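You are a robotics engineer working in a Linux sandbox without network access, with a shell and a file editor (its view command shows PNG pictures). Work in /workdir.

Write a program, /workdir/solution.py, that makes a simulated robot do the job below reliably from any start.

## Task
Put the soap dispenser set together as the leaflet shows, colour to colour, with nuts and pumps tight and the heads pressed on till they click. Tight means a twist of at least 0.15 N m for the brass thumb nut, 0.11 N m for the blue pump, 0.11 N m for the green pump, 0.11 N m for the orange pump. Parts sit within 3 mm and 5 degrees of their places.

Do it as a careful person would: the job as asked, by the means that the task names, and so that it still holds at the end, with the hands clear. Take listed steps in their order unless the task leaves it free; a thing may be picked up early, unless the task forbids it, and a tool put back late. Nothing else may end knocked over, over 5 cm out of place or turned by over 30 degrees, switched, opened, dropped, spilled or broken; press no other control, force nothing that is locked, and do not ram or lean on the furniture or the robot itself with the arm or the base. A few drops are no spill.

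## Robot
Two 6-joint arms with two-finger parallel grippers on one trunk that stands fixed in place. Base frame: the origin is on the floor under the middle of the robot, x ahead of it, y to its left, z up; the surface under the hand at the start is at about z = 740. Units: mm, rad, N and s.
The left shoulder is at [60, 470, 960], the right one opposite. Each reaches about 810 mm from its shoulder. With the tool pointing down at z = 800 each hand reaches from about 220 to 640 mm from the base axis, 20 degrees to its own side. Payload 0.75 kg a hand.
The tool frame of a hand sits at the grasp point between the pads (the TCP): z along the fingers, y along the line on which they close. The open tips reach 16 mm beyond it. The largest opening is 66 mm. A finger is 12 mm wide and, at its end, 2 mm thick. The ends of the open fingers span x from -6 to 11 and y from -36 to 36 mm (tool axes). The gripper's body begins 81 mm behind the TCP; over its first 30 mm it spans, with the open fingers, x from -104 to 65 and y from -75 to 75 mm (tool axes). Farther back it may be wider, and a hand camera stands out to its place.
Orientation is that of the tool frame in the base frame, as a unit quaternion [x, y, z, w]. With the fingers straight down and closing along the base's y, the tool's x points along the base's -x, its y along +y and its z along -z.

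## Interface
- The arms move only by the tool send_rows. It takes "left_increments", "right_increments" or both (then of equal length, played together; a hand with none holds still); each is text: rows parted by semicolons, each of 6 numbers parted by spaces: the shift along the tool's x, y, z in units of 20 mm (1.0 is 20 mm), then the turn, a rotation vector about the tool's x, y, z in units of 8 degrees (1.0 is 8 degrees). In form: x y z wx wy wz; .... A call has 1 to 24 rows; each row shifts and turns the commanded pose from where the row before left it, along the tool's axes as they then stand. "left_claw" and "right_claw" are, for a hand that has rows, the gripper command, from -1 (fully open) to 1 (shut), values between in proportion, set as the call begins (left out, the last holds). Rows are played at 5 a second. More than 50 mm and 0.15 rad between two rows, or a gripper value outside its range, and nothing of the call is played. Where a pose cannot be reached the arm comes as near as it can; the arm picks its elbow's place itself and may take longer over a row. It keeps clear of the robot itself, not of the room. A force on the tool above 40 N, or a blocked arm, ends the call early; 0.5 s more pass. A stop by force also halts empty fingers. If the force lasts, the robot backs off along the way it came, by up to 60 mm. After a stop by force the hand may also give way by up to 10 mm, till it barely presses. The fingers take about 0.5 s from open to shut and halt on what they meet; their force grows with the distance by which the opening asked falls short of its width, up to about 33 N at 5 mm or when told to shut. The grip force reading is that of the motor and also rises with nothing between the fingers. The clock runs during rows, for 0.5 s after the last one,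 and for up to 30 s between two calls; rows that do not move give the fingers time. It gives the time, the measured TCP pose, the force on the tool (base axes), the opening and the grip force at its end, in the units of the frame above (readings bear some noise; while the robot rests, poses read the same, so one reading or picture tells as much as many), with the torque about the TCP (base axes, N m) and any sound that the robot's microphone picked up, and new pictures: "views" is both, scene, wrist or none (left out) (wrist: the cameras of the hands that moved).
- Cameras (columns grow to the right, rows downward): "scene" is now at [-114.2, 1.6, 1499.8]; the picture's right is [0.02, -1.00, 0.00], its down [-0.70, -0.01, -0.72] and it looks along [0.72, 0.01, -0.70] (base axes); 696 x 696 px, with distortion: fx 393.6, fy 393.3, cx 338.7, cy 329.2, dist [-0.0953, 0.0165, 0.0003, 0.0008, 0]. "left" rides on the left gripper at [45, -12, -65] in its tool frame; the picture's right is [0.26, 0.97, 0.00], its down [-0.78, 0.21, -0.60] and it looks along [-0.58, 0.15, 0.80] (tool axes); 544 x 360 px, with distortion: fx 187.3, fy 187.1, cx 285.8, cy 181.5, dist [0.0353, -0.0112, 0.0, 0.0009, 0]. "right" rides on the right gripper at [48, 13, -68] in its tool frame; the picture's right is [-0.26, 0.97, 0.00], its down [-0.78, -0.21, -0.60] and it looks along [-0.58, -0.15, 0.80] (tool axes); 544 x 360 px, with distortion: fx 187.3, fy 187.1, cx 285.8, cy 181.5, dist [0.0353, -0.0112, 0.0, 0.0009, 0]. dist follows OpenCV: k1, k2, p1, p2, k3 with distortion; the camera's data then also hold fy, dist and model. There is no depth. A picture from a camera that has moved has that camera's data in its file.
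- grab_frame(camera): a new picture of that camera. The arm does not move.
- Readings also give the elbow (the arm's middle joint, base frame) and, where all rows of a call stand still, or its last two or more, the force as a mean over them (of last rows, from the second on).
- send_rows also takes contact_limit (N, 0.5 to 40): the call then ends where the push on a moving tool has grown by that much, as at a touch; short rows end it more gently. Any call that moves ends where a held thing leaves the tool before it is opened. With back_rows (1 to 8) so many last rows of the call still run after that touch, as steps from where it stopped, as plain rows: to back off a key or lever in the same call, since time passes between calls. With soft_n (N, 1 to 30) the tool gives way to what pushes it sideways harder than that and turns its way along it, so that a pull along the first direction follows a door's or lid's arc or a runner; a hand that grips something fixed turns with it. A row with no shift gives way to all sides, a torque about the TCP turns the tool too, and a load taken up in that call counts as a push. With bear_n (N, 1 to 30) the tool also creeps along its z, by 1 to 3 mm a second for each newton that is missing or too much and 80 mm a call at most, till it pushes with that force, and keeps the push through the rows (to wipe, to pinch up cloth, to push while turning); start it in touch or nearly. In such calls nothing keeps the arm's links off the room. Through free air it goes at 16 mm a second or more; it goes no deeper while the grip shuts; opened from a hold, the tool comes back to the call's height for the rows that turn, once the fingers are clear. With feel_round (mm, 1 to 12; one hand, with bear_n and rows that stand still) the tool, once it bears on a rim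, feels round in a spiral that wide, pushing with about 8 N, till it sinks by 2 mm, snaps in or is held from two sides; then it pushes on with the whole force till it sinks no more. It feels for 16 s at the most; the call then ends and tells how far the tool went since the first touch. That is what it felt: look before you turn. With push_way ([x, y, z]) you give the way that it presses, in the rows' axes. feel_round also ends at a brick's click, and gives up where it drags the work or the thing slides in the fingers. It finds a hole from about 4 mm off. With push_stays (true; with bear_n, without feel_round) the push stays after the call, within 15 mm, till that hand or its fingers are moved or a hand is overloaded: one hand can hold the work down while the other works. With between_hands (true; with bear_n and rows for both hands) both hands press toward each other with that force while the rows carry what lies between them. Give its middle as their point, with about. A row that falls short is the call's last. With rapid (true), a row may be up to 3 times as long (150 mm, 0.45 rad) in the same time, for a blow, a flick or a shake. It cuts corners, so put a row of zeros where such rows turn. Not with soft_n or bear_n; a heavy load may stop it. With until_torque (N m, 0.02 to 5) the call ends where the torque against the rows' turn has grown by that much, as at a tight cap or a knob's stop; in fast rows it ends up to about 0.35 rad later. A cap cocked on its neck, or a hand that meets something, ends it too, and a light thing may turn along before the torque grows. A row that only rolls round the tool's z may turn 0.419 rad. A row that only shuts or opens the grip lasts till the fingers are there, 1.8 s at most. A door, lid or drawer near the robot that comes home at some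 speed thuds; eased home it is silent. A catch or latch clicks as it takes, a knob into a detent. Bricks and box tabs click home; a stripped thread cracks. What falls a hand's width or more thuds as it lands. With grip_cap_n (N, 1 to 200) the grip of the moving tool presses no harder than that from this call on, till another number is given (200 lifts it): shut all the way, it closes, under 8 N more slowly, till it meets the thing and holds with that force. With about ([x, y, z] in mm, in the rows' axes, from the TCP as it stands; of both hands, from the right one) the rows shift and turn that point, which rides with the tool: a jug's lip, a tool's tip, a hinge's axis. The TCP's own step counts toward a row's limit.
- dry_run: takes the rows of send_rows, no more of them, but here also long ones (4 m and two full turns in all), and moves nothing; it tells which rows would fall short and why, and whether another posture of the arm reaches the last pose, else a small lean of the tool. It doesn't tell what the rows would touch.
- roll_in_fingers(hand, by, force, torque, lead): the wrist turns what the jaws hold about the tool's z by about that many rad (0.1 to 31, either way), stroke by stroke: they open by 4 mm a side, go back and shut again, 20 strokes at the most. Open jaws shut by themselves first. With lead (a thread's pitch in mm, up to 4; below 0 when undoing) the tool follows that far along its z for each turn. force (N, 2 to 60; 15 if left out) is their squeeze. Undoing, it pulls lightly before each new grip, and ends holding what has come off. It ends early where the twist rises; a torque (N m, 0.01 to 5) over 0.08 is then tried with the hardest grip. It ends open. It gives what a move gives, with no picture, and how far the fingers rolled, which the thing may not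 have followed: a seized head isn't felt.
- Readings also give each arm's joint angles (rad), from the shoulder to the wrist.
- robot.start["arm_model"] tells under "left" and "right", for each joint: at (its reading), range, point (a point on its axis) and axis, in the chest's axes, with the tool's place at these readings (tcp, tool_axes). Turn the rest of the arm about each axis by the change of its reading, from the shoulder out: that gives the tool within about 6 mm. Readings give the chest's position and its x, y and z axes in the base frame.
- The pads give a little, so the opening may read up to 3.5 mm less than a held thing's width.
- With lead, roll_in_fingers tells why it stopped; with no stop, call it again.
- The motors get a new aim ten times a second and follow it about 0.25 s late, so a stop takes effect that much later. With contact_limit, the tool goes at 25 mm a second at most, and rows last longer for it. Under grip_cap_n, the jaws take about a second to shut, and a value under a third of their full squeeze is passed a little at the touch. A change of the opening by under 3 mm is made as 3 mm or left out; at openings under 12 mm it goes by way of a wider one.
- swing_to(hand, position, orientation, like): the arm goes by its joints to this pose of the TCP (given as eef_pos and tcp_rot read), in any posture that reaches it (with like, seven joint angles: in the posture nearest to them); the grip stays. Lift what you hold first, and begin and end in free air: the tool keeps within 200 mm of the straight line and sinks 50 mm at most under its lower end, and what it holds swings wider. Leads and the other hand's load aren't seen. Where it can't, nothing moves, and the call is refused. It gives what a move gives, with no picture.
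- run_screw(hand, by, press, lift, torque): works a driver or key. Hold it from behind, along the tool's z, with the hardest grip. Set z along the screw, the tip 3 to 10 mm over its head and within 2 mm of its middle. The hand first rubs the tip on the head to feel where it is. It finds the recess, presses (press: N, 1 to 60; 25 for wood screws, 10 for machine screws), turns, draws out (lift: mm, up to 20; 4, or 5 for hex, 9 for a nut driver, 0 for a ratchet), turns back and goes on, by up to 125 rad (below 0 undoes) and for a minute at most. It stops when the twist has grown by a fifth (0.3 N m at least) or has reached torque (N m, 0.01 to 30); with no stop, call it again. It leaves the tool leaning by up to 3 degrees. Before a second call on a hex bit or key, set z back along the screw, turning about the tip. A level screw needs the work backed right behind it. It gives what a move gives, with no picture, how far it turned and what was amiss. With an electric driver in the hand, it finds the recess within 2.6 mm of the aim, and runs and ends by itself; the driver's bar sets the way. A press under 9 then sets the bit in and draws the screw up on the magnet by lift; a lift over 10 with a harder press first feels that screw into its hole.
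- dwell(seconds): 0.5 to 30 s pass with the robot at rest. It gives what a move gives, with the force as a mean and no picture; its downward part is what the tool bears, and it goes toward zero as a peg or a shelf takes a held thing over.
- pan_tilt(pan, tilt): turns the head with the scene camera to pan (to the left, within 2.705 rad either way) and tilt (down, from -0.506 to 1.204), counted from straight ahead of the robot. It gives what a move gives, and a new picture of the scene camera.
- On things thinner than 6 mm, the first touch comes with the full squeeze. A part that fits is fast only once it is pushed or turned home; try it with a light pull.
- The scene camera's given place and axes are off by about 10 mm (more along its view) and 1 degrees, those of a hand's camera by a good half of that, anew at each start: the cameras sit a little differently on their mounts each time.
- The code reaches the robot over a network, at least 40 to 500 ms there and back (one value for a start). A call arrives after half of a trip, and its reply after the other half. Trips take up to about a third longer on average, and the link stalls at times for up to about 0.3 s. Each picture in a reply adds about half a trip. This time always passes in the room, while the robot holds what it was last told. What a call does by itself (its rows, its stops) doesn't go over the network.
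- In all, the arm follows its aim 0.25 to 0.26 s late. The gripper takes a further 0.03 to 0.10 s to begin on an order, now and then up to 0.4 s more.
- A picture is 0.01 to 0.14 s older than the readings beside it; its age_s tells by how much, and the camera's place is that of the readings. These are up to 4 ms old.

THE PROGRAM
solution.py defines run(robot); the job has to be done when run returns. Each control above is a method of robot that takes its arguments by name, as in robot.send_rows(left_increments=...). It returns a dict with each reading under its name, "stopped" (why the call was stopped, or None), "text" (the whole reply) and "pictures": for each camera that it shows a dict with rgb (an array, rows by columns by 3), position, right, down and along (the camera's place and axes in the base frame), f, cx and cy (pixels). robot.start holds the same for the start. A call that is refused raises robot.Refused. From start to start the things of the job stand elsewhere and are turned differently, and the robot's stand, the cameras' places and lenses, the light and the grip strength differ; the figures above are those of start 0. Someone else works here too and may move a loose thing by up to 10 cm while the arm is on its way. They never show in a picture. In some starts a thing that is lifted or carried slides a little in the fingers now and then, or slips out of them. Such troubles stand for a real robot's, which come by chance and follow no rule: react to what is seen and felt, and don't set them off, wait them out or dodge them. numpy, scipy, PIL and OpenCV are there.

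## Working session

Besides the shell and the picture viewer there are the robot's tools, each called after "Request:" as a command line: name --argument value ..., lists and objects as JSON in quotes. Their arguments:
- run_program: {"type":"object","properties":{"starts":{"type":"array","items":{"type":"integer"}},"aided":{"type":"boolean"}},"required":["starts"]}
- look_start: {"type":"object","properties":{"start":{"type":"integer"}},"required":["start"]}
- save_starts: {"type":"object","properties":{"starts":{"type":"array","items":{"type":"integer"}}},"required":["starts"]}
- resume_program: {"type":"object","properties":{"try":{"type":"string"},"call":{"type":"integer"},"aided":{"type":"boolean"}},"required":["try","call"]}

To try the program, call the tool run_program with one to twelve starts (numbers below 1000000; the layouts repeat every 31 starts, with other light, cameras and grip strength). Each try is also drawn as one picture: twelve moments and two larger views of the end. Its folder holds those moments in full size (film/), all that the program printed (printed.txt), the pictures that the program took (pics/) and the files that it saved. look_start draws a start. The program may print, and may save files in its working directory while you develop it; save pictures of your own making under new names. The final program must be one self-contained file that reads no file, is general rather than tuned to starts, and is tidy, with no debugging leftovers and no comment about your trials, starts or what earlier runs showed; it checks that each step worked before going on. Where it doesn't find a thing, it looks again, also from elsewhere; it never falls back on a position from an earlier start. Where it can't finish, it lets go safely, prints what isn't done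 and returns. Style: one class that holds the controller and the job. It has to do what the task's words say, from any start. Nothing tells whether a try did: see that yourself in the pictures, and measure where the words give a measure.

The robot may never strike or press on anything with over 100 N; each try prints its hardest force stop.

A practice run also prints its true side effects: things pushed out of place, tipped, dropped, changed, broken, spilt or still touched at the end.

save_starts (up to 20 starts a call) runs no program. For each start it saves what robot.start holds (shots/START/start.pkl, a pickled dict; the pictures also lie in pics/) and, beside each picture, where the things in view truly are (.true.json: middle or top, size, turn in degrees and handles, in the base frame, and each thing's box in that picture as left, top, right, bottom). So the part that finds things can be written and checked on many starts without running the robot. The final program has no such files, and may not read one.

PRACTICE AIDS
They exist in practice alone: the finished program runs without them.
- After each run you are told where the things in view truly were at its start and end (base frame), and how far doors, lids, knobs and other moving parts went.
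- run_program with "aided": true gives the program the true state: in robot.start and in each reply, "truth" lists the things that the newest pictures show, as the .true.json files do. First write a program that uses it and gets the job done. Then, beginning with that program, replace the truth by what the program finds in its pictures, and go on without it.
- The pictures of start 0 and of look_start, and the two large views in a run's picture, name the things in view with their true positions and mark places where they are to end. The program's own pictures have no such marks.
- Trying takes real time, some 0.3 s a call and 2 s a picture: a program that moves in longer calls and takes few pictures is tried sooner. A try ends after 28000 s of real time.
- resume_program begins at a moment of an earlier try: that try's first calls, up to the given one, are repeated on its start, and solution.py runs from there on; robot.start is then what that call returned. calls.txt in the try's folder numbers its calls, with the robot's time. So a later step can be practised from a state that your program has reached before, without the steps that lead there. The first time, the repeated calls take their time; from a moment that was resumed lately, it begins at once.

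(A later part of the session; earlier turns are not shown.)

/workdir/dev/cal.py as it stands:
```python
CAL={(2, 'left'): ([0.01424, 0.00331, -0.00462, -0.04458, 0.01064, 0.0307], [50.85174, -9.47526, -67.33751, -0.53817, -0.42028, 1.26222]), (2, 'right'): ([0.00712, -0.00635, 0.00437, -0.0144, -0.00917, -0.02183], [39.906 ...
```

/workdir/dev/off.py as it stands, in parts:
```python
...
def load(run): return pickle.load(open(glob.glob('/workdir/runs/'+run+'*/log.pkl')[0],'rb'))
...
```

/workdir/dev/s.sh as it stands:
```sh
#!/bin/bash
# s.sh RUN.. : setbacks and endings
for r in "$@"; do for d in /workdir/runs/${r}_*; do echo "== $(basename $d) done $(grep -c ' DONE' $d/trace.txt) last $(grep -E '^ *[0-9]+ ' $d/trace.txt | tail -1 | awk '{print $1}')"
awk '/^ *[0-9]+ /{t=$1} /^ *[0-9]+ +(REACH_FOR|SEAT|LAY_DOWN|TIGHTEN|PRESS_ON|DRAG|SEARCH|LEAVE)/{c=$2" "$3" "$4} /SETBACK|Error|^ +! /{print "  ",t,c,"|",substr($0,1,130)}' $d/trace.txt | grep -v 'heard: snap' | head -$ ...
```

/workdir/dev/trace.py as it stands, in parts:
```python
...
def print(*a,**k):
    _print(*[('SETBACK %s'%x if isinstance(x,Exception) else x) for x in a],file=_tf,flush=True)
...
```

```bash
cd /workdir && N=14 dev/s.sh 049
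```

```text
== 049_start31 done 0 last 633
   276 SEAT orange bottle | SETBACK the stand isn't where it was
   321 SEAT orange bottle | SETBACK the stand isn't where it was
   361 SEAT orange bottle | SETBACK the stand isn't where it was
   404 SEAT orange bottle | SETBACK the stand isn't where it was
   449 SEAT orange bottle | SETBACK the stand isn't where it was
   494 SEAT orange bottle | SETBACK the stand isn't where it was
   496 SEARCH stand  | SETBACK the orange bottle can't be brought to its place
   517 SEARCH stand  | SETBACK the orange bottle can't be brought to its place
   534 LAY_DOWN left c2 | SETBACK the left arm can't follow its way
   539 LAY_DOWN left c2 | SETBACK the left arm can't follow its way
   543 LAY_DOWN left c2 | SETBACK the left arm can't follow its way
   548 LAY_DOWN left c2 | SETBACK the left arm can't follow its way
   552 LAY_DOWN left c2 | SETBACK the left arm can't follow its way
   557 LAY_DOWN left c2 | SETBACK the left arm can't follow its way
== 049_start32 done 8 last 2570
   1558 SEAT blue pump | SETBACK the blue bottle isn't where it was
   1635 SEAT blue pump | SETBACK the blue bottle isn't where it was
   1712 SEAT blue pump | SETBACK the blue bottle isn't where it was
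   2445 LEAVE left orange | SETBACK the orange pump doesn't seem to sit right
   2545 TIGHTEN orange pump | SETBACK no hand can turn the orange pump
   2549 TIGHTEN orange pump | SETBACK no hand can turn the orange pump
   2552 TIGHTEN orange pump | SETBACK no hand can turn the orange pump
   2555 TIGHTEN orange pump | SETBACK no hand can turn the orange pump
   2557 TIGHTEN orange pump | SETBACK no hand can turn the orange pump
   2560 TIGHTEN orange pump | SETBACK no hand can turn the orange pump
   2563 TIGHTEN orange pump | SETBACK no hand can turn the orange pump
== 049_start33 done 10 last 2829
   259 REACH_FOR blue pump | SETBACK the blue pump isn't where it was
   312 REACH_FOR blue pump | SETBACK the blue pump isn't where it was
   1563 REACH_FOR orange pump | SETBACK there is no room to take the orange pump that way
   1780 LEAVE right orange | SETBACK the orange pump doesn't seem to sit right
   1925 LEAVE right orange | SETBACK the orange pump doesn't seem to sit right
   2263 SEAT green head | SETBACK the green head doesn't go in
   2341 SEAT green head | SETBACK the green head doesn't go in
   2420 LEAVE right green | SETBACK the green head doesn't seem to sit right
   2702 SEARCH green head | SETBACK the green head is not to be found
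   2804 LAY_DOWN left c6 | SETBACK the orange head isn't where it was
   2822 SEARCH orange head | SETBACK the green head can't be got at
   2826 SEARCH orange head | SETBACK the green head can't be got at
   2829 SEARCH orange head | SETBACK the green head can't be got at
== 049_start34 done 7 last 1642
   398 SEAT neck bar | SETBACK the stand isn't where it was
   435 SEAT neck bar | SETBACK the stand isn't where it was
   1467 REACH_FOR green pump | SETBACK the left arm can't follow its way
   1544 LEAVE right green | SETBACK the green pump doesn't seem to sit right
   1630 TIGHTEN green pump | SETBACK no hand can turn the green pump
   1633 TIGHTEN green pump | SETBACK no hand can turn the green pump
   1635 TIGHTEN green pump | SETBACK no hand can turn the green pump
   1638 TIGHTEN green pump | SETBACK no hand can turn the green pump
   1640 TIGHTEN green pump | SETBACK no hand can turn the green pump
   1642 TIGHTEN green pump | SETBACK no hand can turn the green pump
== 049_start37 done 9 last 2504
   415 REACH_FOR left nut | SETBACK the left arm stopped: stopped in row 11 (left hand): the held thing left the tool; the commanded pose is now the measured 
   1611 REACH_FOR green pump | SETBACK the green pump doesn't get tight
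   1763 REACH_FOR orange pump | SETBACK the right arm stopped: stopped in row 10 (right hand): the held thing left the tool; the commanded pose is now the measure
   1866 REACH_FOR orange pump | SETBACK the right arm can't follow its way
   1938 REACH_FOR blue head | SETBACK something is in the left hand's way
   1964 REACH_FOR blue head | SETBACK the right arm stopped: out of reach
   2078 SEAT blue head | SETBACK the blue head doesn't go in
   2157 SEAT blue head | SETBACK the blue head doesn't go in
   2239 SEAT blue head | SETBACK the blue head doesn't go in
   2318 SEAT blue head | SETBACK the blue head doesn't go in
   2396 SEAT blue head | SETBACK the blue head doesn't go in
   2477 SEAT blue head | SETBACK the blue head doesn't go in
   2502 LAY_DOWN right c7 | SETBACK the blue head isn't where it was
== 049_start38 done 5 last 1184
   226 REACH_FOR orange pump | SETBACK the right arm can't follow its way
   911 SEAT right nut | SETBACK the right nut doesn't go in
   940 SEAT right nut |      ! heard: thud
   946 LEAVE left right | SETBACK the right nut doesn't seem to sit right
   1039 REACH_FOR blue pump | SETBACK the blue pump isn't where it was
   1068 REACH_FOR blue pump | SETBACK there is no room to take the blue pump that way
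   1120 REACH_FOR blue head | SETBACK the blue head isn't where it was
   1176 LAY_DOWN right c8 | SETBACK the right nut can't be got at
   1180 LAY_DOWN right c8 | SETBACK the right nut can't be got at
   1184 LAY_DOWN right c8 | SETBACK the right nut can't be got at
== 049_start40 done 6 last 1736
   1149 REACH_FOR blue pump | SETBACK the left arm stopped: stopped in row 24 (left hand): the held thing left the tool; the commanded pose is now the measured 
   1276 LEAVE left blue | SETBACK the blue pump doesn't seem to sit right
   1347 REACH_FOR blue pump | SETBACK the blue pump isn't where it was
   1425 REACH_FOR blue pump | SETBACK the blue pump isn't where it was
   1503 REACH_FOR blue pump | SETBACK the blue pump isn't where it was
   1578 REACH_FOR blue pump | SETBACK the blue pump isn't where it was
   1654 REACH_FOR blue pump | SETBACK the blue pump isn't where it was
   1736 REACH_FOR blue pump | SETBACK the blue pump isn't where it was
== 049_start43 done 6 last 1362
   715 REACH_FOR right nut | SETBACK the right arm can't follow its way
   1015 REACH_FOR blue pump | SETBACK the right arm can't follow its way
   1051 SEAT blue pump | SETBACK the blue bottle isn't where it was
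   1099 SEAT blue pump | SETBACK the blue bottle isn't where it was
   1146 SEAT blue pump | SETBACK the blue bottle isn't where it was
   1193 SEAT blue pump | SETBACK the blue bottle isn't where it was
   1246 SEAT blue pump | SETBACK the blue bottle isn't where it was
   1293 SEAT blue pump | SETBACK the blue bottle isn't where it was
   1345 SEAT blue pump | SETBACK the blue bottle isn't where it was
```

```bash
cd /workdir && for s in 32 33 34 40; do echo == $s; grep -n -B7 -A9 -m1 "pump doesn't seem" runs/049_start$s/trace.txt | cut -c1-170; done; cat dev/v.py
```

```text
== 32
382-2427  turn 6/6  gap 41.9/0 [-0.1  0.8 86. ] yaw 204.0 tilt 0 stand [453.0, 104.0] -94.0 81.0
383-2428  refit stand 0.24/0.6 d [0. 0. 0.] err [10.2  4.7 -0.3] l0/0
384-2436  turn -11/-46 0.15 gap 28.8/17 [-0.1 -0.2 87. ] yaw 203.0 tilt 0 stand [453.0, 104.0] -94.0 80.0
385-2438  turn 6/6  gap 28.8/18 [ 0.9 -0.1 86. ] yaw 208.0 tilt 0 stand [453.0, 104.0] -94.0 85.0
386-2441  LEAVE left orange pump
387-2445   refit stand 0.68/0.0 d [-7.4 -2.2  3.1] err [3.3 2.5 2.8] l0/0
388-2445   refit orange pump 0.49/-1.6 d [ 2.1 -0.9  6.1] err [-2.3  0.1  8.9] l1/0
389:SETBACK the orange pump doesn't seem to sit right
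390-2445 RECOVER
391-2448  SEARCH stand
392-2497  SEARCH orange pump
393-2545   refit stand 0.78/0.0 d [ 0.5 -0.4  3.5] err [2.6 3.  3.1] l0/0
394-2545   refit orange pump 0.86/0.0 d [ 2.7  2.9 -3.4] err [ 2.5  2.8 -0.1] l0/0
395-2545 TIGHTEN orange pump
396-SETBACK no hand can turn the orange pump
397-2545 RECOVER
398-2549 TIGHTEN orange pump
== 33
285-1762  turn -6/-46 0.15 gap 29.4/12 [-1.  1. 88.] yaw 88.0 tilt 1 stand [468.0, 50.0] -90.0 85.0
286-1766  turn 6/6  gap 41.6/0 [ 0.  1. 86.] yaw 89.0 tilt 0 stand [468.0, 50.0] -90.0 85.0
287-1772  turn -1/-46 0.15 gap 29.4/12 [-1.  1. 89.] yaw 88.0 tilt 0 stand [468.0, 50.0] -90.0 85.0
288-1774  turn 6/6  gap 29.4/12 [ 1.  1. 86.] yaw 94.0 tilt 0 stand [468.0, 50.0] -90.0 90.0
289-1776  LEAVE right orange pump
290-1780   refit stand 0.81/-0.5 d [-1.4  0.3 -0.7] err [-2.4  7.2 -1.2] l0/0
291-1780   refit orange pump 0.85/0.3 d [ 1.   0.3 -2.1] err [-2.3  3.1 -3.5] l0/0
292:SETBACK the orange pump doesn't seem to sit right
293-1780 RECOVER
294-1783  SEARCH stand
295-1827  SEARCH orange pump
296-1873   refit stand 0.76/-0.1 d [ 0.8 -0.1  1. ] err [-1.2  1.7 -0. ] l0/0
297-1873   refit orange pump 0.92/-0.1 d [ 1.8  1.2 -1. ] err [-0.5  2.5 -1.3] l1/0
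298-1873 TIGHTEN orange pump
299-1873  REACH_FOR orange pump right c11 w30 tilt36 e1.16 turn-132
300-1881   refit stand 0.90/-0.2 d [-0.4 -2.   0.1] err [-1.7 -0.2  0. ] l0/0
301-1881   refit orange pump 0.88/-0.2 d [-0.1  1.  -0.3] err [-1.2  1.6 -1.4] l0/0
== 34
257-1512  turn -56/-132 0.06 gap 29.1/7 [-1. -2. 88.] yaw 90.0 tilt 3 stand [470.0, 0.0] -91.0 -94.0
258-1528  turn -34/-46 0.15 gap 29.0/15 [-1. -0. 86.] yaw 87.0 tilt 1 stand [470.0, 0.0] -91.0 -97.0
259-1537  turn -2/-46 0.15 gap 29.4/12 [-1. -0. 88.] yaw 88.0 tilt 1 stand [470.0, 0.0] -91.0 -96.0
260-1539  turn 6/6  gap 29.4/13 [-1.  1. 86.] yaw 93.0 tilt 0 stand [470.0, 0.0] -91.0 -91.0
261-1542  LEAVE right green pump
262-1544   refit stand 0.76/-0.0 d [-0.  -0.6 -0. ] err [ 5.1  3.7 -0.4] l0/0
263-1544   refit green pump 0.85/-0.3 d [-0.7  1.1  0.2] err [ 4.3  1.7 -0.4] l1/0
264:SETBACK the green pump doesn't seem to sit right
265-1544 RECOVER
266-1546  SEARCH stand
267-1591  SEARCH green pump
268-1630   refit stand 0.68/-0.0 d [ 0.6 -0.1  0.2] err [5.2 1.4 0.6] l0/0
269-1630   refit green pump 0.89/0.0 d [-0.1 -2.4 -2.3] err [ 4.8  1.  -1.9] l1/0
270-1630 TIGHTEN green pump
271-SETBACK no hand can turn the green pump
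272-1630 RECOVER
273-1633 TIGHTEN green pump
== 40
186-1258  turn -3/-46 0.15 gap 29.2/16 [-0.5  0.  87. ] yaw 103.0 tilt 1 stand [417.0, 52.0] -89.0 85.0
187-1261  turn 3/3  gap 42.1/0 [-0.5  0.  87. ] yaw 103.0 tilt 1 stand [417.0, 52.0] -89.0 85.0
188-1267  turn -7/-46 0.15 gap 29.2/15 [-0.5  0.  86. ] yaw 103.0 tilt 1 stand [417.0, 52.0] -89.0 85.0
189-1269  turn 6/6  gap 29.2/15 [ 0.5  1.  86. ] yaw 109.0 tilt 1 stand [417.0, 52.0] -89.0 91.0
190-1272  LEAVE left blue pump
191-1276   refit stand 0.71/-0.0 d [ 2.2  3.5 -1.6] err [ 0.7 -1.3 -0.1] l0/0
192-1276   refit blue pump 0.85/0.2 d [ 2.6 -1.  -4.1] err [ 0.2  1.7 -4.4] l1/0
193:SETBACK the blue pump doesn't seem to sit right
194-1276 RECOVER
195-1278  SEARCH stand
196-1313  SEARCH blue pump
197-1334   refit stand 0.76/0.1 d [ 0.2 -0.3 -0.2] err [ 1.  -1.3 -0.6] l0/0
198-1334   refit blue pump 0.87/-0.5 d [0.9 0.9 0.2] err [ 0.3 -1.3 -0.5] l0/0
199-1334 TIGHTEN blue pump
200-1334  REACH_FOR blue pump left c6 w30 tilt30 e1.75 turn-189
201-1342   refit stand 0.54/0.2 d [-0.  -0.7  0.5] err [ 0.8 -2.  -0.2] l0/0
202-1342   refit blue pump 0.75/-0.6 d [ 0.2  0.4 -1.1] err [ 0.3 -1.6 -1.1] l0/0
exec(open('/workdir/dev/off.py').read())
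SHI={**SHAPES,'leaflet':LEAFLET,'rest':REST}
def state(run,tag='end'):
    d=pickle.load(open(sorted(glob.glob('/workdir/runs/'+run+'*/state_*'+tag+'*.pkl'))[-1],'rb'))
    for t in d['things'].values(): t.shape=SHI[t.shape]
    return Record(**d)
def logs(run):
    Lg=load(run); thaw([e['view'] for e in Lg]); return Lg
def pic(e,scale=1.0,crop=False):
    v=e['view']; tag='%.0f %s %s %.2f'%(e['time'],e['tag'],e['shape'],e['share'])
    return draw(v,SHI[e['shape']],e['T'],size=crop,pad=30,tag=tag) if crop else overlay(v,[(SHI[e['shape']],e['T'])],scale,tag)
if __name__=='__main__' and len(sys.argv)>2 and sys.argv[0].endswith('v.py'):
    # v.py RUN 'python filter on e' [crop px] [max]
    Lg=[e for e in logs(sys.argv[1]) if eval(sys.argv[2],dict(e=e,t=e['time'],**e))]; crop=int(sys.argv[3]) if len(sys.argv)>3 else 0
    Lg=Lg[-int(sys.argv[4]) if len(sys.argv)>4 else -6:]; grid([pic(e,1.0,crop) for e in Lg],min(len(Lg),1200//crop if crop else 2))
```

```bash
cd /workdir && grep -n -A42 -m1 "SEAT blue head" runs/049_start33/trace.txt | cut -c1-150; for s in 32 33 34 37 38 40 43; do echo -n "$s: "; awk '/ SEAT /{if(n)printf "%s:%d ",n,c; n=$4; c=0} / peck /{c++} END{print n":"c}' runs/049_start$s/trace.txt; done; grep -h "DONE blue pump" runs/049_start33/trace.txt; grep -B6 "DONE blue pump" runs/049_start33/trace.txt | head -3
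```

```text
339:2093 SEAT blue head right c4 w26 tilt49 e0.79
340-2104  grip 0.82/0.2 gap 24.6 d [-0.1 -0.3  0.3] [ 0.  0. -0.] err [-2.5  0.7 -1.5] l0/1
341-2104  refit stand 0.28/-0.4 d [0. 0. 0.] err [-2.   1.5 -0.5] l0/0
342-2104  refit blue pump 0.80/-0.2 d [-1.7  0.5 -0.4] err [-2.9  1.  -2.1] l0/0
343-2107  grip 0.84/0.2 gap 24.6 d [ 0.  0. -0.] [ 0. -0. -0.] err [-2.6  0.4 -1.6] l0/1
344-2107  refit stand 0.59/-0.5 d [-1.9 -1.3 -0.1] err [-3.8  0.2 -0.6] l0/0
345-2107  refit blue pump 0.83/-0.3 d [1.9 1.2 0.2] err [-2.8  0.7 -2. ] l0/0
346-2111  peck [ 0.7 -0.5  3.3]
347-2114  peck [ 1.  -0.3  3.8]
348-2118  peck [ 0.6 -2.4  1.9]
349-2122  peck [ 1.1 -1.   1.5]
350-2127  LEAVE right blue head
351-2131   refit stand 0.31/-0.1 d [0. 0. 0.] err [-3.8  0.2 -0.6] l0/0
352-2131   refit blue head 0.89/-0.1 d [ 0.9 -0.2  2.4] err [-3.6  0.3 -1. ] l0/1
353-2131 PRESS_ON blue head
354-2131  REACH_FOR blue head left c2 w26 tilt0 e1.08 turn120
355-2140   refit stand 0.90/0.1 d [1.8 1.1 0.2] err [-2.2  1.2 -0.4] l0/0
356-2140   refit blue head 0.78/0.3 d [ 0.2 -1.1 -1.9] err [-2.1  0.1 -2.6] l0/1
357-2142   refit stand 0.88/0.1 d [ 0.2  0.3 -0.2] err [-2.1  1.5 -0.6] l0/0
358-2142   refit blue head 0.83/0.2 d [ 0.  -0.2  0.5] err [-2.1  0.1 -2.2] l0/1
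359-2148  grip 0.65/0.6 gap 24.6 d [-0.1  0.3 -1.2] [-0.  0. -1.] err [-1.5  0.5 -1.4] l0/0
360-2152  turn 120/120  gap 24.6/33 [-10.  -3. 162.] yaw 0.0 tilt 1 stand [468.0, 50.0] -90.0 -85.0
361-2153  grip 0.70/0.4 gap 24.6 d [ 0.1  0.1 -0. ] [ 0.  0. -0.] err [-0.7  0.8 -2. ] l1/1
362-2153  refit stand 0.77/-0.3 d [-0.2 -0.   0.1] err [-2.   1.6 -0.5] l0/0
363-2153  PRESS left 23
364-     ! heard: snap
365-2159  LEAVE left blue head
366-2163   refit stand 0.76/-0.1 d [-0.1  0.4 -0.5] err [-2.1  2.  -0.9] l0/0
367-2163   refit blue head 0.77/0.6 d [-1.5 -0.2 -1.1] err [-0.6  1.  -2.9] l1/1
368-2163 DONE blue head [-13.   0. 153.] yaw 0.0 tilt 1 stand [468.0, 50.0] -90.0 real 2265
369-2163 REACH_FOR green head right c6 w26 tilt40 e1.54
370-2175  refit green head 0.80/0.1 d [ 0.3  1.3 -0.5] err [0.1 2.7 0.4] l0/0
371-2178  refit green head 0.85/-0.0 d [-0.1 -0.4 -0.1] err [0.1 2.3 0.4] l1/0
372-2178  refit peg board 0.94/-0.3 d [ 0.5 -1.5 -1.3] err [ 0.8  0.2 -1.8] l0/0
373-2178  refit pump holder 0.78/-0.4 d [-0.4  1.6 -0.4] err [2.  0.9 0.9] l0/0
374-2182 grip 0.68/0.1 gap 24.6 d [ 0.   0.4 -0. ] [ 1. -0.  0.] err [ 0.6  2.5 -0.5] l1/0
375-2187 grip 0.86/0.3 gap 24.6 d [ 0.1  0.2 -0. ] [ 1.  0. -0.] err [0.4 2.8 0.1] l2/0
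376-2187 SEAT green head right c2 w26 tilt40 e1.15
377-2193  grip 0.87/0.3 gap 24.6 d [0.  0.  0.1] [-0.  0. -0.] err [-2.1  0.8 -1.6] l0/2
378-2193  refit stand 0.40/-0.7 d [-0.2  1.   0.7] err [-2.2  3.  -0.2] l0/0
379-2193  refit green pump 0.86/-0.1 d [-0.3  0.5 -2.1] err [-2.3  1.4 -1.5] l0/0
380-2196  grip 0.87/0.3 gap 24.6 d [ 0.1  0.  -0.1] [-0. -0. -0.] err [-2.5  0.5 -0.4] l0/2
381-2196  refit stand 0.55/-0.3 d [-0.7 -0.6 -0.2] err [-3.   2.4 -0.4] l0/0
32: bottle:1 bottle:1 bottle:4 bar:4 nut:3 nut:15 pump:0 pump:0 pump:0 pump:7 pump:2 pump:2
33: bottle:2 bottle:1 bottle:1 bar:1 nut:1 nut:2 pump:2 pump:3 pump:2 head:4 head:15 head:15 head:13
34: bottle:1 bottle:1 bottle:1 bar:0 bar:0 bar:4 nut:4 nut:1 pump:2 pump:2
37: bottle:1 bottle:1 bottle:1 bar:1 nut:1 nut:4 pump:2 pump:4 pump:2 head:15 head:15 head:15 head:15 head:15 head:15
38: bottle:1 bottle:1 bottle:1 bar:1 nut:1 nut:15 nut:4
40: bottle:1 bottle:1 bottle:1 bar:5 nut:1 nut:2 pump:2
43: bottle:3 bottle:1 bottle:1 bar:1 nut:1 nut:2 pump:0 pump:0 pump:0 pump:0 pump:0 pump:0 pump:0
1380 DONE blue pump [-1.  1. 86.] yaw 36.0 tilt 0 stand [468.0, 50.0] -90.0 real 1492
1367  refit stand 0.28/0.1 d [0. 0. 0.] err [-2.8  1.1 -1.7] l0/0
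1371  turn -1/-46 0.15 gap 29.6/12 [-2.  1. 87.] yaw 30.0 tilt 0 stand [468.0, 50.0] -90.0 -95.0
1373  turn 6/6  gap 29.6/13 [-2.  1. 86.] yaw 36.0 tilt 0 stand [468.0, 50.0] -90.0 -89.0
```

```bash
cd /workdir && f(){ awk -v pat="$2" -v k=${3:-1} '$0~pat{n++} n==k&&/peck|refit|grip/{print} n==k&&/LEAVE|SETBACK/{exit}' runs/049_start$1/trace.txt | cut -c1-110 | sed 's/  */ /g' | awk '/peck/{printf "%s | ", substr($0,index($0,"[")); next} {if(c++<5)print}' ; echo; }; f 32 "SEAT right nut"; f 38 "SEAT right nut"; f 37 "SEAT blue head"; f 37 "SEAT blue head" 2; f 33 "SEAT green head" 1; grep -h "SEAT .* head\|SEAT right nut" runs/049_start3[2378]/trace.txt
```

```text
 991 grip 0.83/0.3 gap 25.0 d [ 0.1 -0.1 0.3] [0. 0. 0.] err [3.6 3.4 3.7] l0/1
 991 refit stand 0.28/1.3 d [0. 0. 0.] err [ 0.6 3. -0.2] l0/0
 994 grip 0.81/0.3 gap 25.0 d [ 0.1 0.1 -0.2] [ 0. 0. -0.] err [4.3 3.3 4.1] l1/1
 997 refit stand 0.42/-0.2 d [ 3.4 -0.6 3. ] err [4. 2.4 2.8] l0/0
1000 grip 0.82/0.3 gap 25.0 d [ 0. -0.1 0. ] [-0. 0. 0.] err [3.8 3.3 4.1] l0/2
[ 1.7 -1.8 6.7] | [ 0.9 -1.7 6.8] | [ 1.1 -2.8 6.6] | [ 2.1 -2.1 6.8] | [-0.5 -1.2 6.3] | [ 2.2 -2.8 6.5] | [ 1.1 -1.3 6.9] | [ 0.6 -3.1 6.9] | [ 2.2 -2. 6.7] | [-0.8 -1.7 6.8] | [ 0.9 -4.2 6.9] | [ 0.6 -0.6 6.8] | [-0.2 -4. 5.4] | [ 2.8 -2.9 5. ] | [-2.2 -0.1 1.5] | 
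 842 grip 0.00/0.0 gap 24.7 d [ 0. -0. 0.] [0. 0. 0.] err [-5.3 1.1 3.2] l0/1
 842 refit stand 0.36/1.2 d [ 1.8 -0.3 -0.1] err [-2.3 -1.2 -0. ] l0/0
 845 grip 0.09/-0.1 gap 24.7 d [ 0. -0. 0.] [0. 0. 0.] err [-5.6 0.7 3. ] l0/1
 845 refit stand 0.52/0.7 d [-4.3 -0.5 2.1] err [-6.6 -1.4 2.1] l0/0
[ 1.7 -1.7 6. ] | [ 1.3 -0.8 6. ] | [ 2. -1.2 5.7] |  858 grip 0.00/0.0 gap 24.3 d [ 0. -0. 0.] [0. 0. 0.] err [-5. 1.1 2.5] l0/1
[ 1.8 -0.9 5.2] | [ 0.2 -2.6 4.9] | [ 2.1 -2.4 4.7] | [ 1.5 -1. 7.1] | [ 1.4 -3.4 6.9] | [ 2.4 -1.8 6.6] | [-1.2 -3. 6.3] | [ 0.9 -4.6 6.3] | [-0.6 -2.1 6.3] | [-0.2 -3.6 6.1] | [ 3.9 -3. 5.8] | [-2.2 -1. 5.1] | 
2007 grip 0.79/0.1 gap 24.5 d [-0.2 0.1 0.4] [ 0. -0. 0.] err [1.6 7.3 0.8] l1/1
2007 refit stand 0.28/-0.1 d [0. 0. 0.] err [ 0.4 11.8 -1.7] l0/0
2007 refit blue pump 0.83/0.1 d [ 3.2 -4.2 0.7] err [ 1. 7.3 -1.2] l0/0
2010 grip 0.80/0.1 gap 24.5 d [ 0. -0. 0.1] [ 0. -0. 0.] err [1.1 7.7 0.6] l0/1
2010 refit stand 0.34/0.1 d [0. 0. 0.] err [ 0.4 11.8 -1.7] l0/0
[1.2 0.4 5.5] | [1.4 0.2 5.7] | [ 0.7 -1. 5.4] | [2.7 2. 6.3] | [-0.3 0.4 5.8] | [1.9 0.7 5.8] | [1.5 2.3 6. ] | [-1.7 -0.3 8.2] | [2.1 2.1 5.5] | [-0.6 0.8 7.8] | [ 2.5 -2. 8. ] | [2. 2.2 6.1] | [-1.1 -0.5 6.6] | [ 4.5 -1.3 6.9] | [-1.2 3.8 6.6] | 
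2086 grip 0.72/0.0 gap 24.1 d [-0.1 -0.1 -0.2] [-0. 0. -0.] err [2.3 6.6 0.2] l1/2
2086 refit stand 0.25/0.0 d [0. 0. 0.] err [ 3.6 8.5 -0.4] l0/0
2086 refit blue pump 0.79/-0.2 d [ 1.4 1.6 -0.9] err [ 1.6 7.5 -0.5] l0/0
2089 grip 0.73/0.1 gap 24.1 d [0.1 0. 0. ] [ 0. -0. 0.] err [ 2.7 6.6 -0.1] l0/1
2089 refit stand 0.33/-0.2 d [0. 0. 0.] err [ 3.6 8.5 -0.4] l0/0
[2.1 0.6 4.5] | [1.1 0.9 4.7] | [ 1.3 -0.8 4.7] | [2.3 1.7 6.4] | [-0.5 1. 5.6] | [ 4.5 -1.1 6.9] | [1.6 1.8 5.4] | [-1.1 -1.1 4.1] | [4.1 0.8 5.7] | [-0.2 0.4 3.9] | [ 2.8 -2.7 6. ] | [2.7 2.6 5.7] | [-1.6 -2.6 4.8] | [ 5.3 -1.2 6.1] | [1. 1.5 3.6] | 
2193 grip 0.87/0.3 gap 24.6 d [0. 0. 0.1] [-0. 0. -0.] err [-2.1 0.8 -1.6] l0/2
2193 refit stand 0.40/-0.7 d [-0.2 1. 0.7] err [-2.2 3. -0.2] l0/0
2193 refit green pump 0.86/-0.1 d [-0.3 0.5 -2.1] err [-2.3 1.4 -1.5] l0/0
2196 grip 0.87/0.3 gap 24.6 d [ 0.1 0. -0.1] [-0. -0. -0.] err [-2.5 0.5 -0.4] l0/2
2196 refit stand 0.55/-0.3 d [-0.7 -0.6 -0.2] err [-3. 2.4 -0.4] l0/0
[1.7 0.4 4.2] | [0.9 2. 3.8] | [ 2.1 -0.6 4.4] | [2.8 2.8 5.5] | [1.1 0.3 3. ] | [ 5.3 -0.8 5.4] | [2.7 2.7 6.1] | [ 0.5 -1.3 4.4] | [4.1 2.4 5.8] | [-0.6 1.9 3.6] | [2.8 0.1 3.4] | [3.4 4.1 5.6] | [-1.4 -0.2 3.5] | [7.2 0.9 5.8] | [1.9 2.5 3.3] | 
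 982 SEAT right nut left c1 w24 tilt31 e1.12
 877 SEAT right nut left c1 w24 tilt46 e1.07
2093 SEAT blue head right c4 w26 tilt49 e0.79
2187 SEAT green head right c2 w26 tilt40 e1.15
2267 SEAT green head right c2 w26 tilt45 e1.07
2344 SEAT green head right c2 w26 tilt46 e1.11
 819 SEAT right nut left c3 w24 tilt50 e0.80
2000 SEAT blue head right c2 w26 tilt50 e1.08
2082 SEAT blue head right c3 w26 tilt50 e1.10
2162 SEAT blue head right c5 w26 tilt50 e0.61
2243 SEAT blue head right c6 w26 tilt53 e1.15
2322 SEAT blue head right c6 w26 tilt57 e1.22
2400 SEAT blue head right c3 w26 tilt57 e1.21
 836 SEAT right nut left c1 w24 tilt45 e1.06
 914 SEAT right nut left c4 w24 tilt45 e1.04
```

```bash
cd /workdir && cat dev/off.py | head -30; for x in 34:1467 37:1866 38:226 43:715 43:1015; do s=${x%:*}; t=${x#*:}; grep -B5 -m9 "can't follow" runs/049_start$s/trace.txt | grep -B4 "^ *$t " | tail -4 | cut -c1-120; done
cat > dev/t30.py <<'E'
exec(open('/workdir/dev/v.py').read().split("if __name__")[0])
np.set_printoptions(precision=2,suppress=True)
for s,t in ((34,1467),(37,1866),(38,226),(43,715),(43,1015),(31,534),(37,1964)):
    f=min(glob.glob('/workdir/runs/049_start%d/state_*recover*'%s),key=lambda f:abs(float(f.split('state_')[1].split('_')[0])-t))
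    d=Record(**pickle.load(open(f,'rb'))); m=d.failed[-1]
    print(s,f[-22:],m.hand,'q',m.q,'goal',d.arms[m.hand].goal,'entry',m.entry.q)
E
python dev/t30.py
```

```text
import pickle,sys,glob,time,json
for f in sorted(glob.glob('/workdir/src/[a-y]_*.py')): pass
exec(''.join(open(f).read() for f in sorted(glob.glob('/workdir/src/[a-y]_*.py')))+open('/workdir/dev/cal.py').read()+open('/workdir/dev/lab.py').read())
np.set_printoptions(suppress=True,linewidth=190,precision=2)
def load(run): return pickle.load(open(glob.glob('/workdir/runs/'+run+'*/log.pkl')[0],'rb'))
def thaw(V):
    for v in V: v.rgb=v.rgb.astype('float32'); v.layers={}
    return V
def truth(start): return json.load(open(glob.glob('/workdir/shots/%d/pics/*scene.true.json'%start)[0]))['things']
def image(v): return (255*(v.rgb[...,::-1].clip(0,255)/255)**.8).astype('uint8')
def overlay(v,items,scale=1.25,tag=''):
    im=cv2.resize(image(v),None,fx=scale,fy=scale,interpolation=cv2.INTER_CUBIC)
    for s,T in items:
        try: P,px,n,c=outline(v,s,T,spacing=3)
        except ValueError: continue
        for p in ((px+.5)*scale-.5).round().astype(int): cv2.circle(im,tuple(map(int,p)),0,(255,0,255),-1)
    cv2.putText(im,tag,(5,14),0,.5,(0,0,255)); return im
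def draw(v,s,T,scale=3,pad=15,size=None,tag=''):
    P,px,n,c=outline(v,s,T,spacing=2); im=image(v)
    if not len(px): return np.zeros((10,10,3),'uint8')
    a=np.maximum(px.min(0)-pad,0).astype(int); b=(px.max(0)+pad).astype(int); im=im[a[1]:b[1],a[0]:b[0]]
    if size: scale=size/max(im.shape[:2])
    im=cv2.resize(im,None,fx=scale,fy=scale,interpolation=cv2.INTER_CUBIC)
    for p in ((px-a+.5)*scale-.5).round().astype(int): cv2.circle(im,tuple(map(int,p)),0,(255,0,255),-1)
    cv2.putText(im,tag,(3,12),0,.4,(0,0,255)); return im
def grid(ims,n,out='/workdir/v/m.png'):
    ims=list(ims); h=max(i.shape[0] for i in ims); w=max(i.shape[1] for i in ims)
    ims=[np.pad(i,((0,h-i.shape[0]),(0,w-i.shape[1]),(0,0))) for i in ims]; ims+=[ims[0]*0]*(-len(ims)%n)
    cv2.imwrite(out,np.vstack([np.hstack(ims[i:i+n]) for i in range(0,len(ims),n)]))
1450  turn -25/-132 0.06 gap 29.5/9 [-1.  1. 87.] yaw 89.0 tilt 0 stand [470.0, 0.0] -91.0 -95.0
1459  turn -2/-46 0.15 gap 29.8/13 [-1.  1. 87.] yaw 88.0 tilt 0 stand [470.0, 0.0] -91.0 -96.0
1463  turn 2/2  gap 41.7/0 [-0.  1. 86.] yaw 89.0 tilt 0 stand [470.0, 0.0] -91.0 -96.0
1467  turn -1/-46 0.15 gap 29.8/13 [-1.  1. 88.] yaw 89.0 tilt 0 stand [470.0, 0.0] -91.0 -96.0
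1858   refit orange pump 0.88/-0.4 d [2.5 3.3 3.4] err [2.1 5.6 0.7] l0/0
1861   refit stand 0.32/-0.9 d [0. 0. 0.] err [-2.   7.9 -2.5] l1/0
1861   refit orange pump 0.93/-0.1 d [ 0.1  1.4 -1.6] err [ 2.2  7.  -0.8] l0/0
1866  refit stand 0.35/-0.5 d [0. 0. 0.] err [-2.   7.9 -2.5] l1/0
 223  refit orange pump 0.86/-0.1 d [ 0.7  0.2 -1.1] err [-4.6 -1.4 -1.8] l89/88
 226  refit orange pump 0.88/0.0 d [ 0.4  0.2 -0.3] err [-4.3 -1.2 -2.9] l87/88
 226  refit stand 0.75/0.0 d [ 0.3 -0.4  0. ] err [-4.8 -1.2 -0.3] l0/0
 226  refit green bottle 0.77/0.0 d [1.1 1.3 0.1] err [-3.7  0.1  0.6] l1/0
 710 TIGHTEN right nut
 710  REACH_FOR right nut right c5 w24 tilt5 e0.62 turn-189
 715   refit stand 0.75/0.1 d [0.1 2.6 0. ] err [-1.8 -2.  -0.1] l0/0
 715   refit right nut 0.78/0.3 d [ 0.6 -0.  -1.1] err [-4.1 -2.  -0.9] l0/0
1008   refit right nut 0.82/0.1 d [0.4 0.  0. ] err [-4.1 -4.1 -0.1] l1/0
1008 DONE right nut [ -1.   -0.1 122. ] yaw 5.0 tilt 0 stand [461.0, 102.0] -88.0 real 1176
1008 REACH_FOR blue pump right c8 w30 tilt22 e0.66
1015  refit blue pump 0.90/-0.2 d [ 2.   2.8 -1.5] err [-5.  -2.7 -1. ] l88/88
34 te_01467.4_recover.pkl left q [ 1.01  1.04  0.56 -0.52  1.41  1.35] goal [ 1.01  1.02  0.6  -0.52  1.37  1.34] entry [ 1.05  1.03  0.37 -0.52  1.61  1.28]
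37 te_01869.7_recover.pkl right q [ 0.62  0.6   1.41  0.56  0.92 -1.34] goal [ 0.62  0.62  1.37  0.55  0.93 -1.32] entry [ 0.58  0.48  1.39  0.52  1.06 -1.29]
38 te_00226.3_recover.pkl right q [ 0.79  1.15  0.7  -0.21  0.9   0.94] goal [ 0.79  1.06  0.82 -0.2   0.87  0.93] entry [ 0.79  0.98  0.77 -0.2   1.    0.93]
43 te_00720.6_recover.pkl right q [ 0.79  0.96  0.62  0.08  1.54 -1.33] goal [ 0.79  0.97  0.6   0.08  1.55 -1.33] entry [ 0.79  0.98  0.42  0.08  1.71 -1.32]
43 te_01015.0_recover.pkl right q [ 0.33  1.16  0.66  0.36  1.48 -2.09] goal [ 0.31  1.13  0.49  0.35  1.68 -2.05] entry [ 0.31  1.13  0.49  0.35  1.68 -2.05]
31 te_00534.0_recover.pkl left q [-0.04  1.07  0.96  1.15  1.62  1.06] goal [-0.04  0.97  0.97  1.15  1.66  1.14] entry [-0.12  1.04  0.86  1.13  1.74  1.15]
37 te_01966.3_recover.pkl right q [ 0.48  0.49  2.59 -1.21 -0.84  0.08] goal [ 0.32  0.28  2.66 -1.49 -0.83  0.28] entry [ 0.32  0.05  2.65 -1.71 -0.84  0.6 ]
```

```bash
cd /workdir && python - <<'E'
import pickle
d=pickle.load(open('shots/0/start.pkl','rb'))
for j in d['arm_model']['left']['joints'] if isinstance(d['arm_model']['left'],dict) and 'joints' in d['arm_model']['left'] else [d['arm_model']['left']]: print(j)
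E
awk '/TIGHTEN green pump/{n++} n==1' runs/049_start37/trace.txt | grep -v refit | head -40 | cut -c1-130; grep -B8 "something is in" runs/049_start37/trace.txt | cut -c1-120;  grep -h " turn .*0.15" runs/049_start3[234]/trace.txt | awk '{printf "%s %s| ", $3, $6}'
```

```text
{'at': [0.90705, 0.29723, 0.0, 1.42524, 0.00157, 1.43518, 0.90129], 'range': [[-3.05433, 3.05433], [-1.81514, 1.22173], [0.0, 0.0], [0.03491, 3.10669], [-3.05433, 3.05433], [-1.8326, 2.19911], [-3.05433, 3.05433]], 'point': [[60.0, 470.0, -48.0], [60.0, 470.0, 0.0], [60.0, 470.0, 0.0], [149.2, 355.9, 269.4], [271.0, 200.2, 239.2], [331.9, 122.3, 224.0], [330.7, 123.6, 119.3]], 'axis': [[0.0, 0.0, -1.0], [0.7877, 0.616, 0.0], [0.0, 0.0, 0.0], [0.7877, 0.616, 0.0], [-0.609, 0.7787, 0.1512], [0.7876, 0.6162, -0.0016], [0.0112, -0.0118, 0.9999]], 'slides': [False, False, False, False, False, False, False], 'tcp': [329.7, 124.7, 24.3], 'tool_axes': [[-0.9999, 0.0047, 0.0105], [0.0048, 0.9999, 0.0117], [-0.0104, 0.0118, -0.9999]]}
1371 TIGHTEN green pump
1371  REACH_FOR green pump left c8 w30 tilt31 e0.69 turn-132
1462  turn -20/-132 0.06 gap 29.2/8 [-1.  -0.1 89. ] yaw 92.0 tilt 1 stand [456.0, -4.0] -93.0 -97.0
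1480  turn -46/-46 0.15 gap 29.6/17 [ 1.1 -0.9 86. ] yaw 84.0 tilt 1 stand [456.0, -4.0] -93.0 -100.0
1490  turn -2/-132 0.06 gap 29.9/9 [ 2.  -0.9 88. ] yaw 92.0 tilt 2 stand [456.0, -4.0] -93.0 -93.0
1493  turn 2/2  gap 41.8/0 [ 0.1 -1.  86. ] yaw 92.0 tilt 0 stand [456.0, -4.0] -93.0 -93.0
1500  turn -7/-46 0.15 gap 29.6/16 [-0.1  1.  87. ] yaw 86.0 tilt 1 stand [456.0, -4.0] -93.0 -99.0
1503  turn 7/7  gap 41.5/0 [ 0.  0. 86.] yaw 86.0 tilt 0 stand [456.0, -4.0] -93.0 -98.0
1517  turn -46/-46 0.15 gap 28.2/16 [-1.1  0.9 87. ] yaw 85.0 tilt 2 stand [455.0, -4.0] -93.0 -100.0
1526  turn -2/-132 0.06 gap 29.9/9 [-1.  -0.1 88. ] yaw 92.0 tilt 2 stand [456.0, -4.0] -93.0 -92.0
1530  turn 2/2  gap 41.8/0 [ 0.1 -1.  86. ] yaw 92.0 tilt 0 stand [456.0, -4.0] -93.0 -93.0
1543  turn -46/-46 0.15 gap 27.5/18 [-2.   0.9 88. ] yaw 85.0 tilt 2 stand [455.0, -4.0] -93.0 -100.0
1586  turn -2/-132 0.06 gap 29.9/8 [-1.  -0.1 89. ] yaw 92.0 tilt 1 stand [456.0, -4.0] -93.0 -92.0
1589  turn 2/2  gap 41.8/0 [ 0.1 -1.  86. ] yaw 93.0 tilt 0 stand [456.0, -4.0] -93.0 -92.0
1596  turn -8/-46 0.15 gap 29.6/22 [ 0.  0. 86.] yaw 85.0 tilt 0 stand [456.0, -4.0] -93.0 -99.0
1599  turn 8/8  gap 41.5/0 [ 0.  0. 86.] yaw 86.0 tilt 0 stand [456.0, -4.0] -93.0 -99.0
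1611  turn -46/-46 0.15 gap 28.2/18 [-1.1  0.9 87. ] yaw 85.0 tilt 2 stand [455.0, -4.0] -93.0 -100.0
SETBACK the green pump doesn't get tight
1631 RECOVER
1920  LEAVE right orange pump
1925   refit stand 0.56/-0.8 d [-1.1  3.3 -0.5] err [ 0.4 11.8 -1.7] l0/0
1925   refit orange pump 0.82/0.3 d [-0.8 -0.7 -0.4] err [ 1.3  8.3 -2.2] l0/0
1925 DONE orange pump [-0.6  0.9 86. ] yaw 67.0 tilt 0 stand [458.0, -1.0] -93.0 real 2120
1925 REACH_FOR blue head left c4 w26 tilt50 e0.93
1936  refit blue head 0.58/-0.2 d [-1.7 -1.8 -0.2] err [1.5 3.9 0.9] l0/0
1938  refit blue head 0.58/-0.5 d [0.1 0.7 0.7] err [1.6 4.7 1.7] l1/0
1938  refit peg board 0.86/-0.9 d [-2.9 -0.7  0.9] err [1.9 4.7 0.6] l0/0
SETBACK something is in the left hand's way
-7/-46 29.1/13| -1/-46 29.4/16| -13/-46 29.1/16| -46/-46 29.1/13| -46/-46 28.8/16| -5/-46 29.4/22| -1/-46 29.4/21| -4/-46 29.1/12| -46/-46 29.4/14| -6/-46 28.8/19| -46/-46 26.9/19| -6/-46 28.8/18| -11/-46 28.8/17| -4/-46 29.6/12| -1/-46 29.6/12| -20/-46 29.2/13| -1/-46 29.6/17| -6/-46 29.4/12| -1/-46 29.4/12| -3/-46 29.6/13| -13/-46 29.2/15| 6/6 [-2.| -4/-46 29.6/13| -6/-46 29.6/13| -3/-46 29.5/12| -46/-46 29.4/16| -4/-46 29.2/19| -9/-46 29.1/18| -2/-46 29.8/13| -1/-46 29.8/13| -34/-46 29.0/15| -2/-46 29.4/12| 
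```

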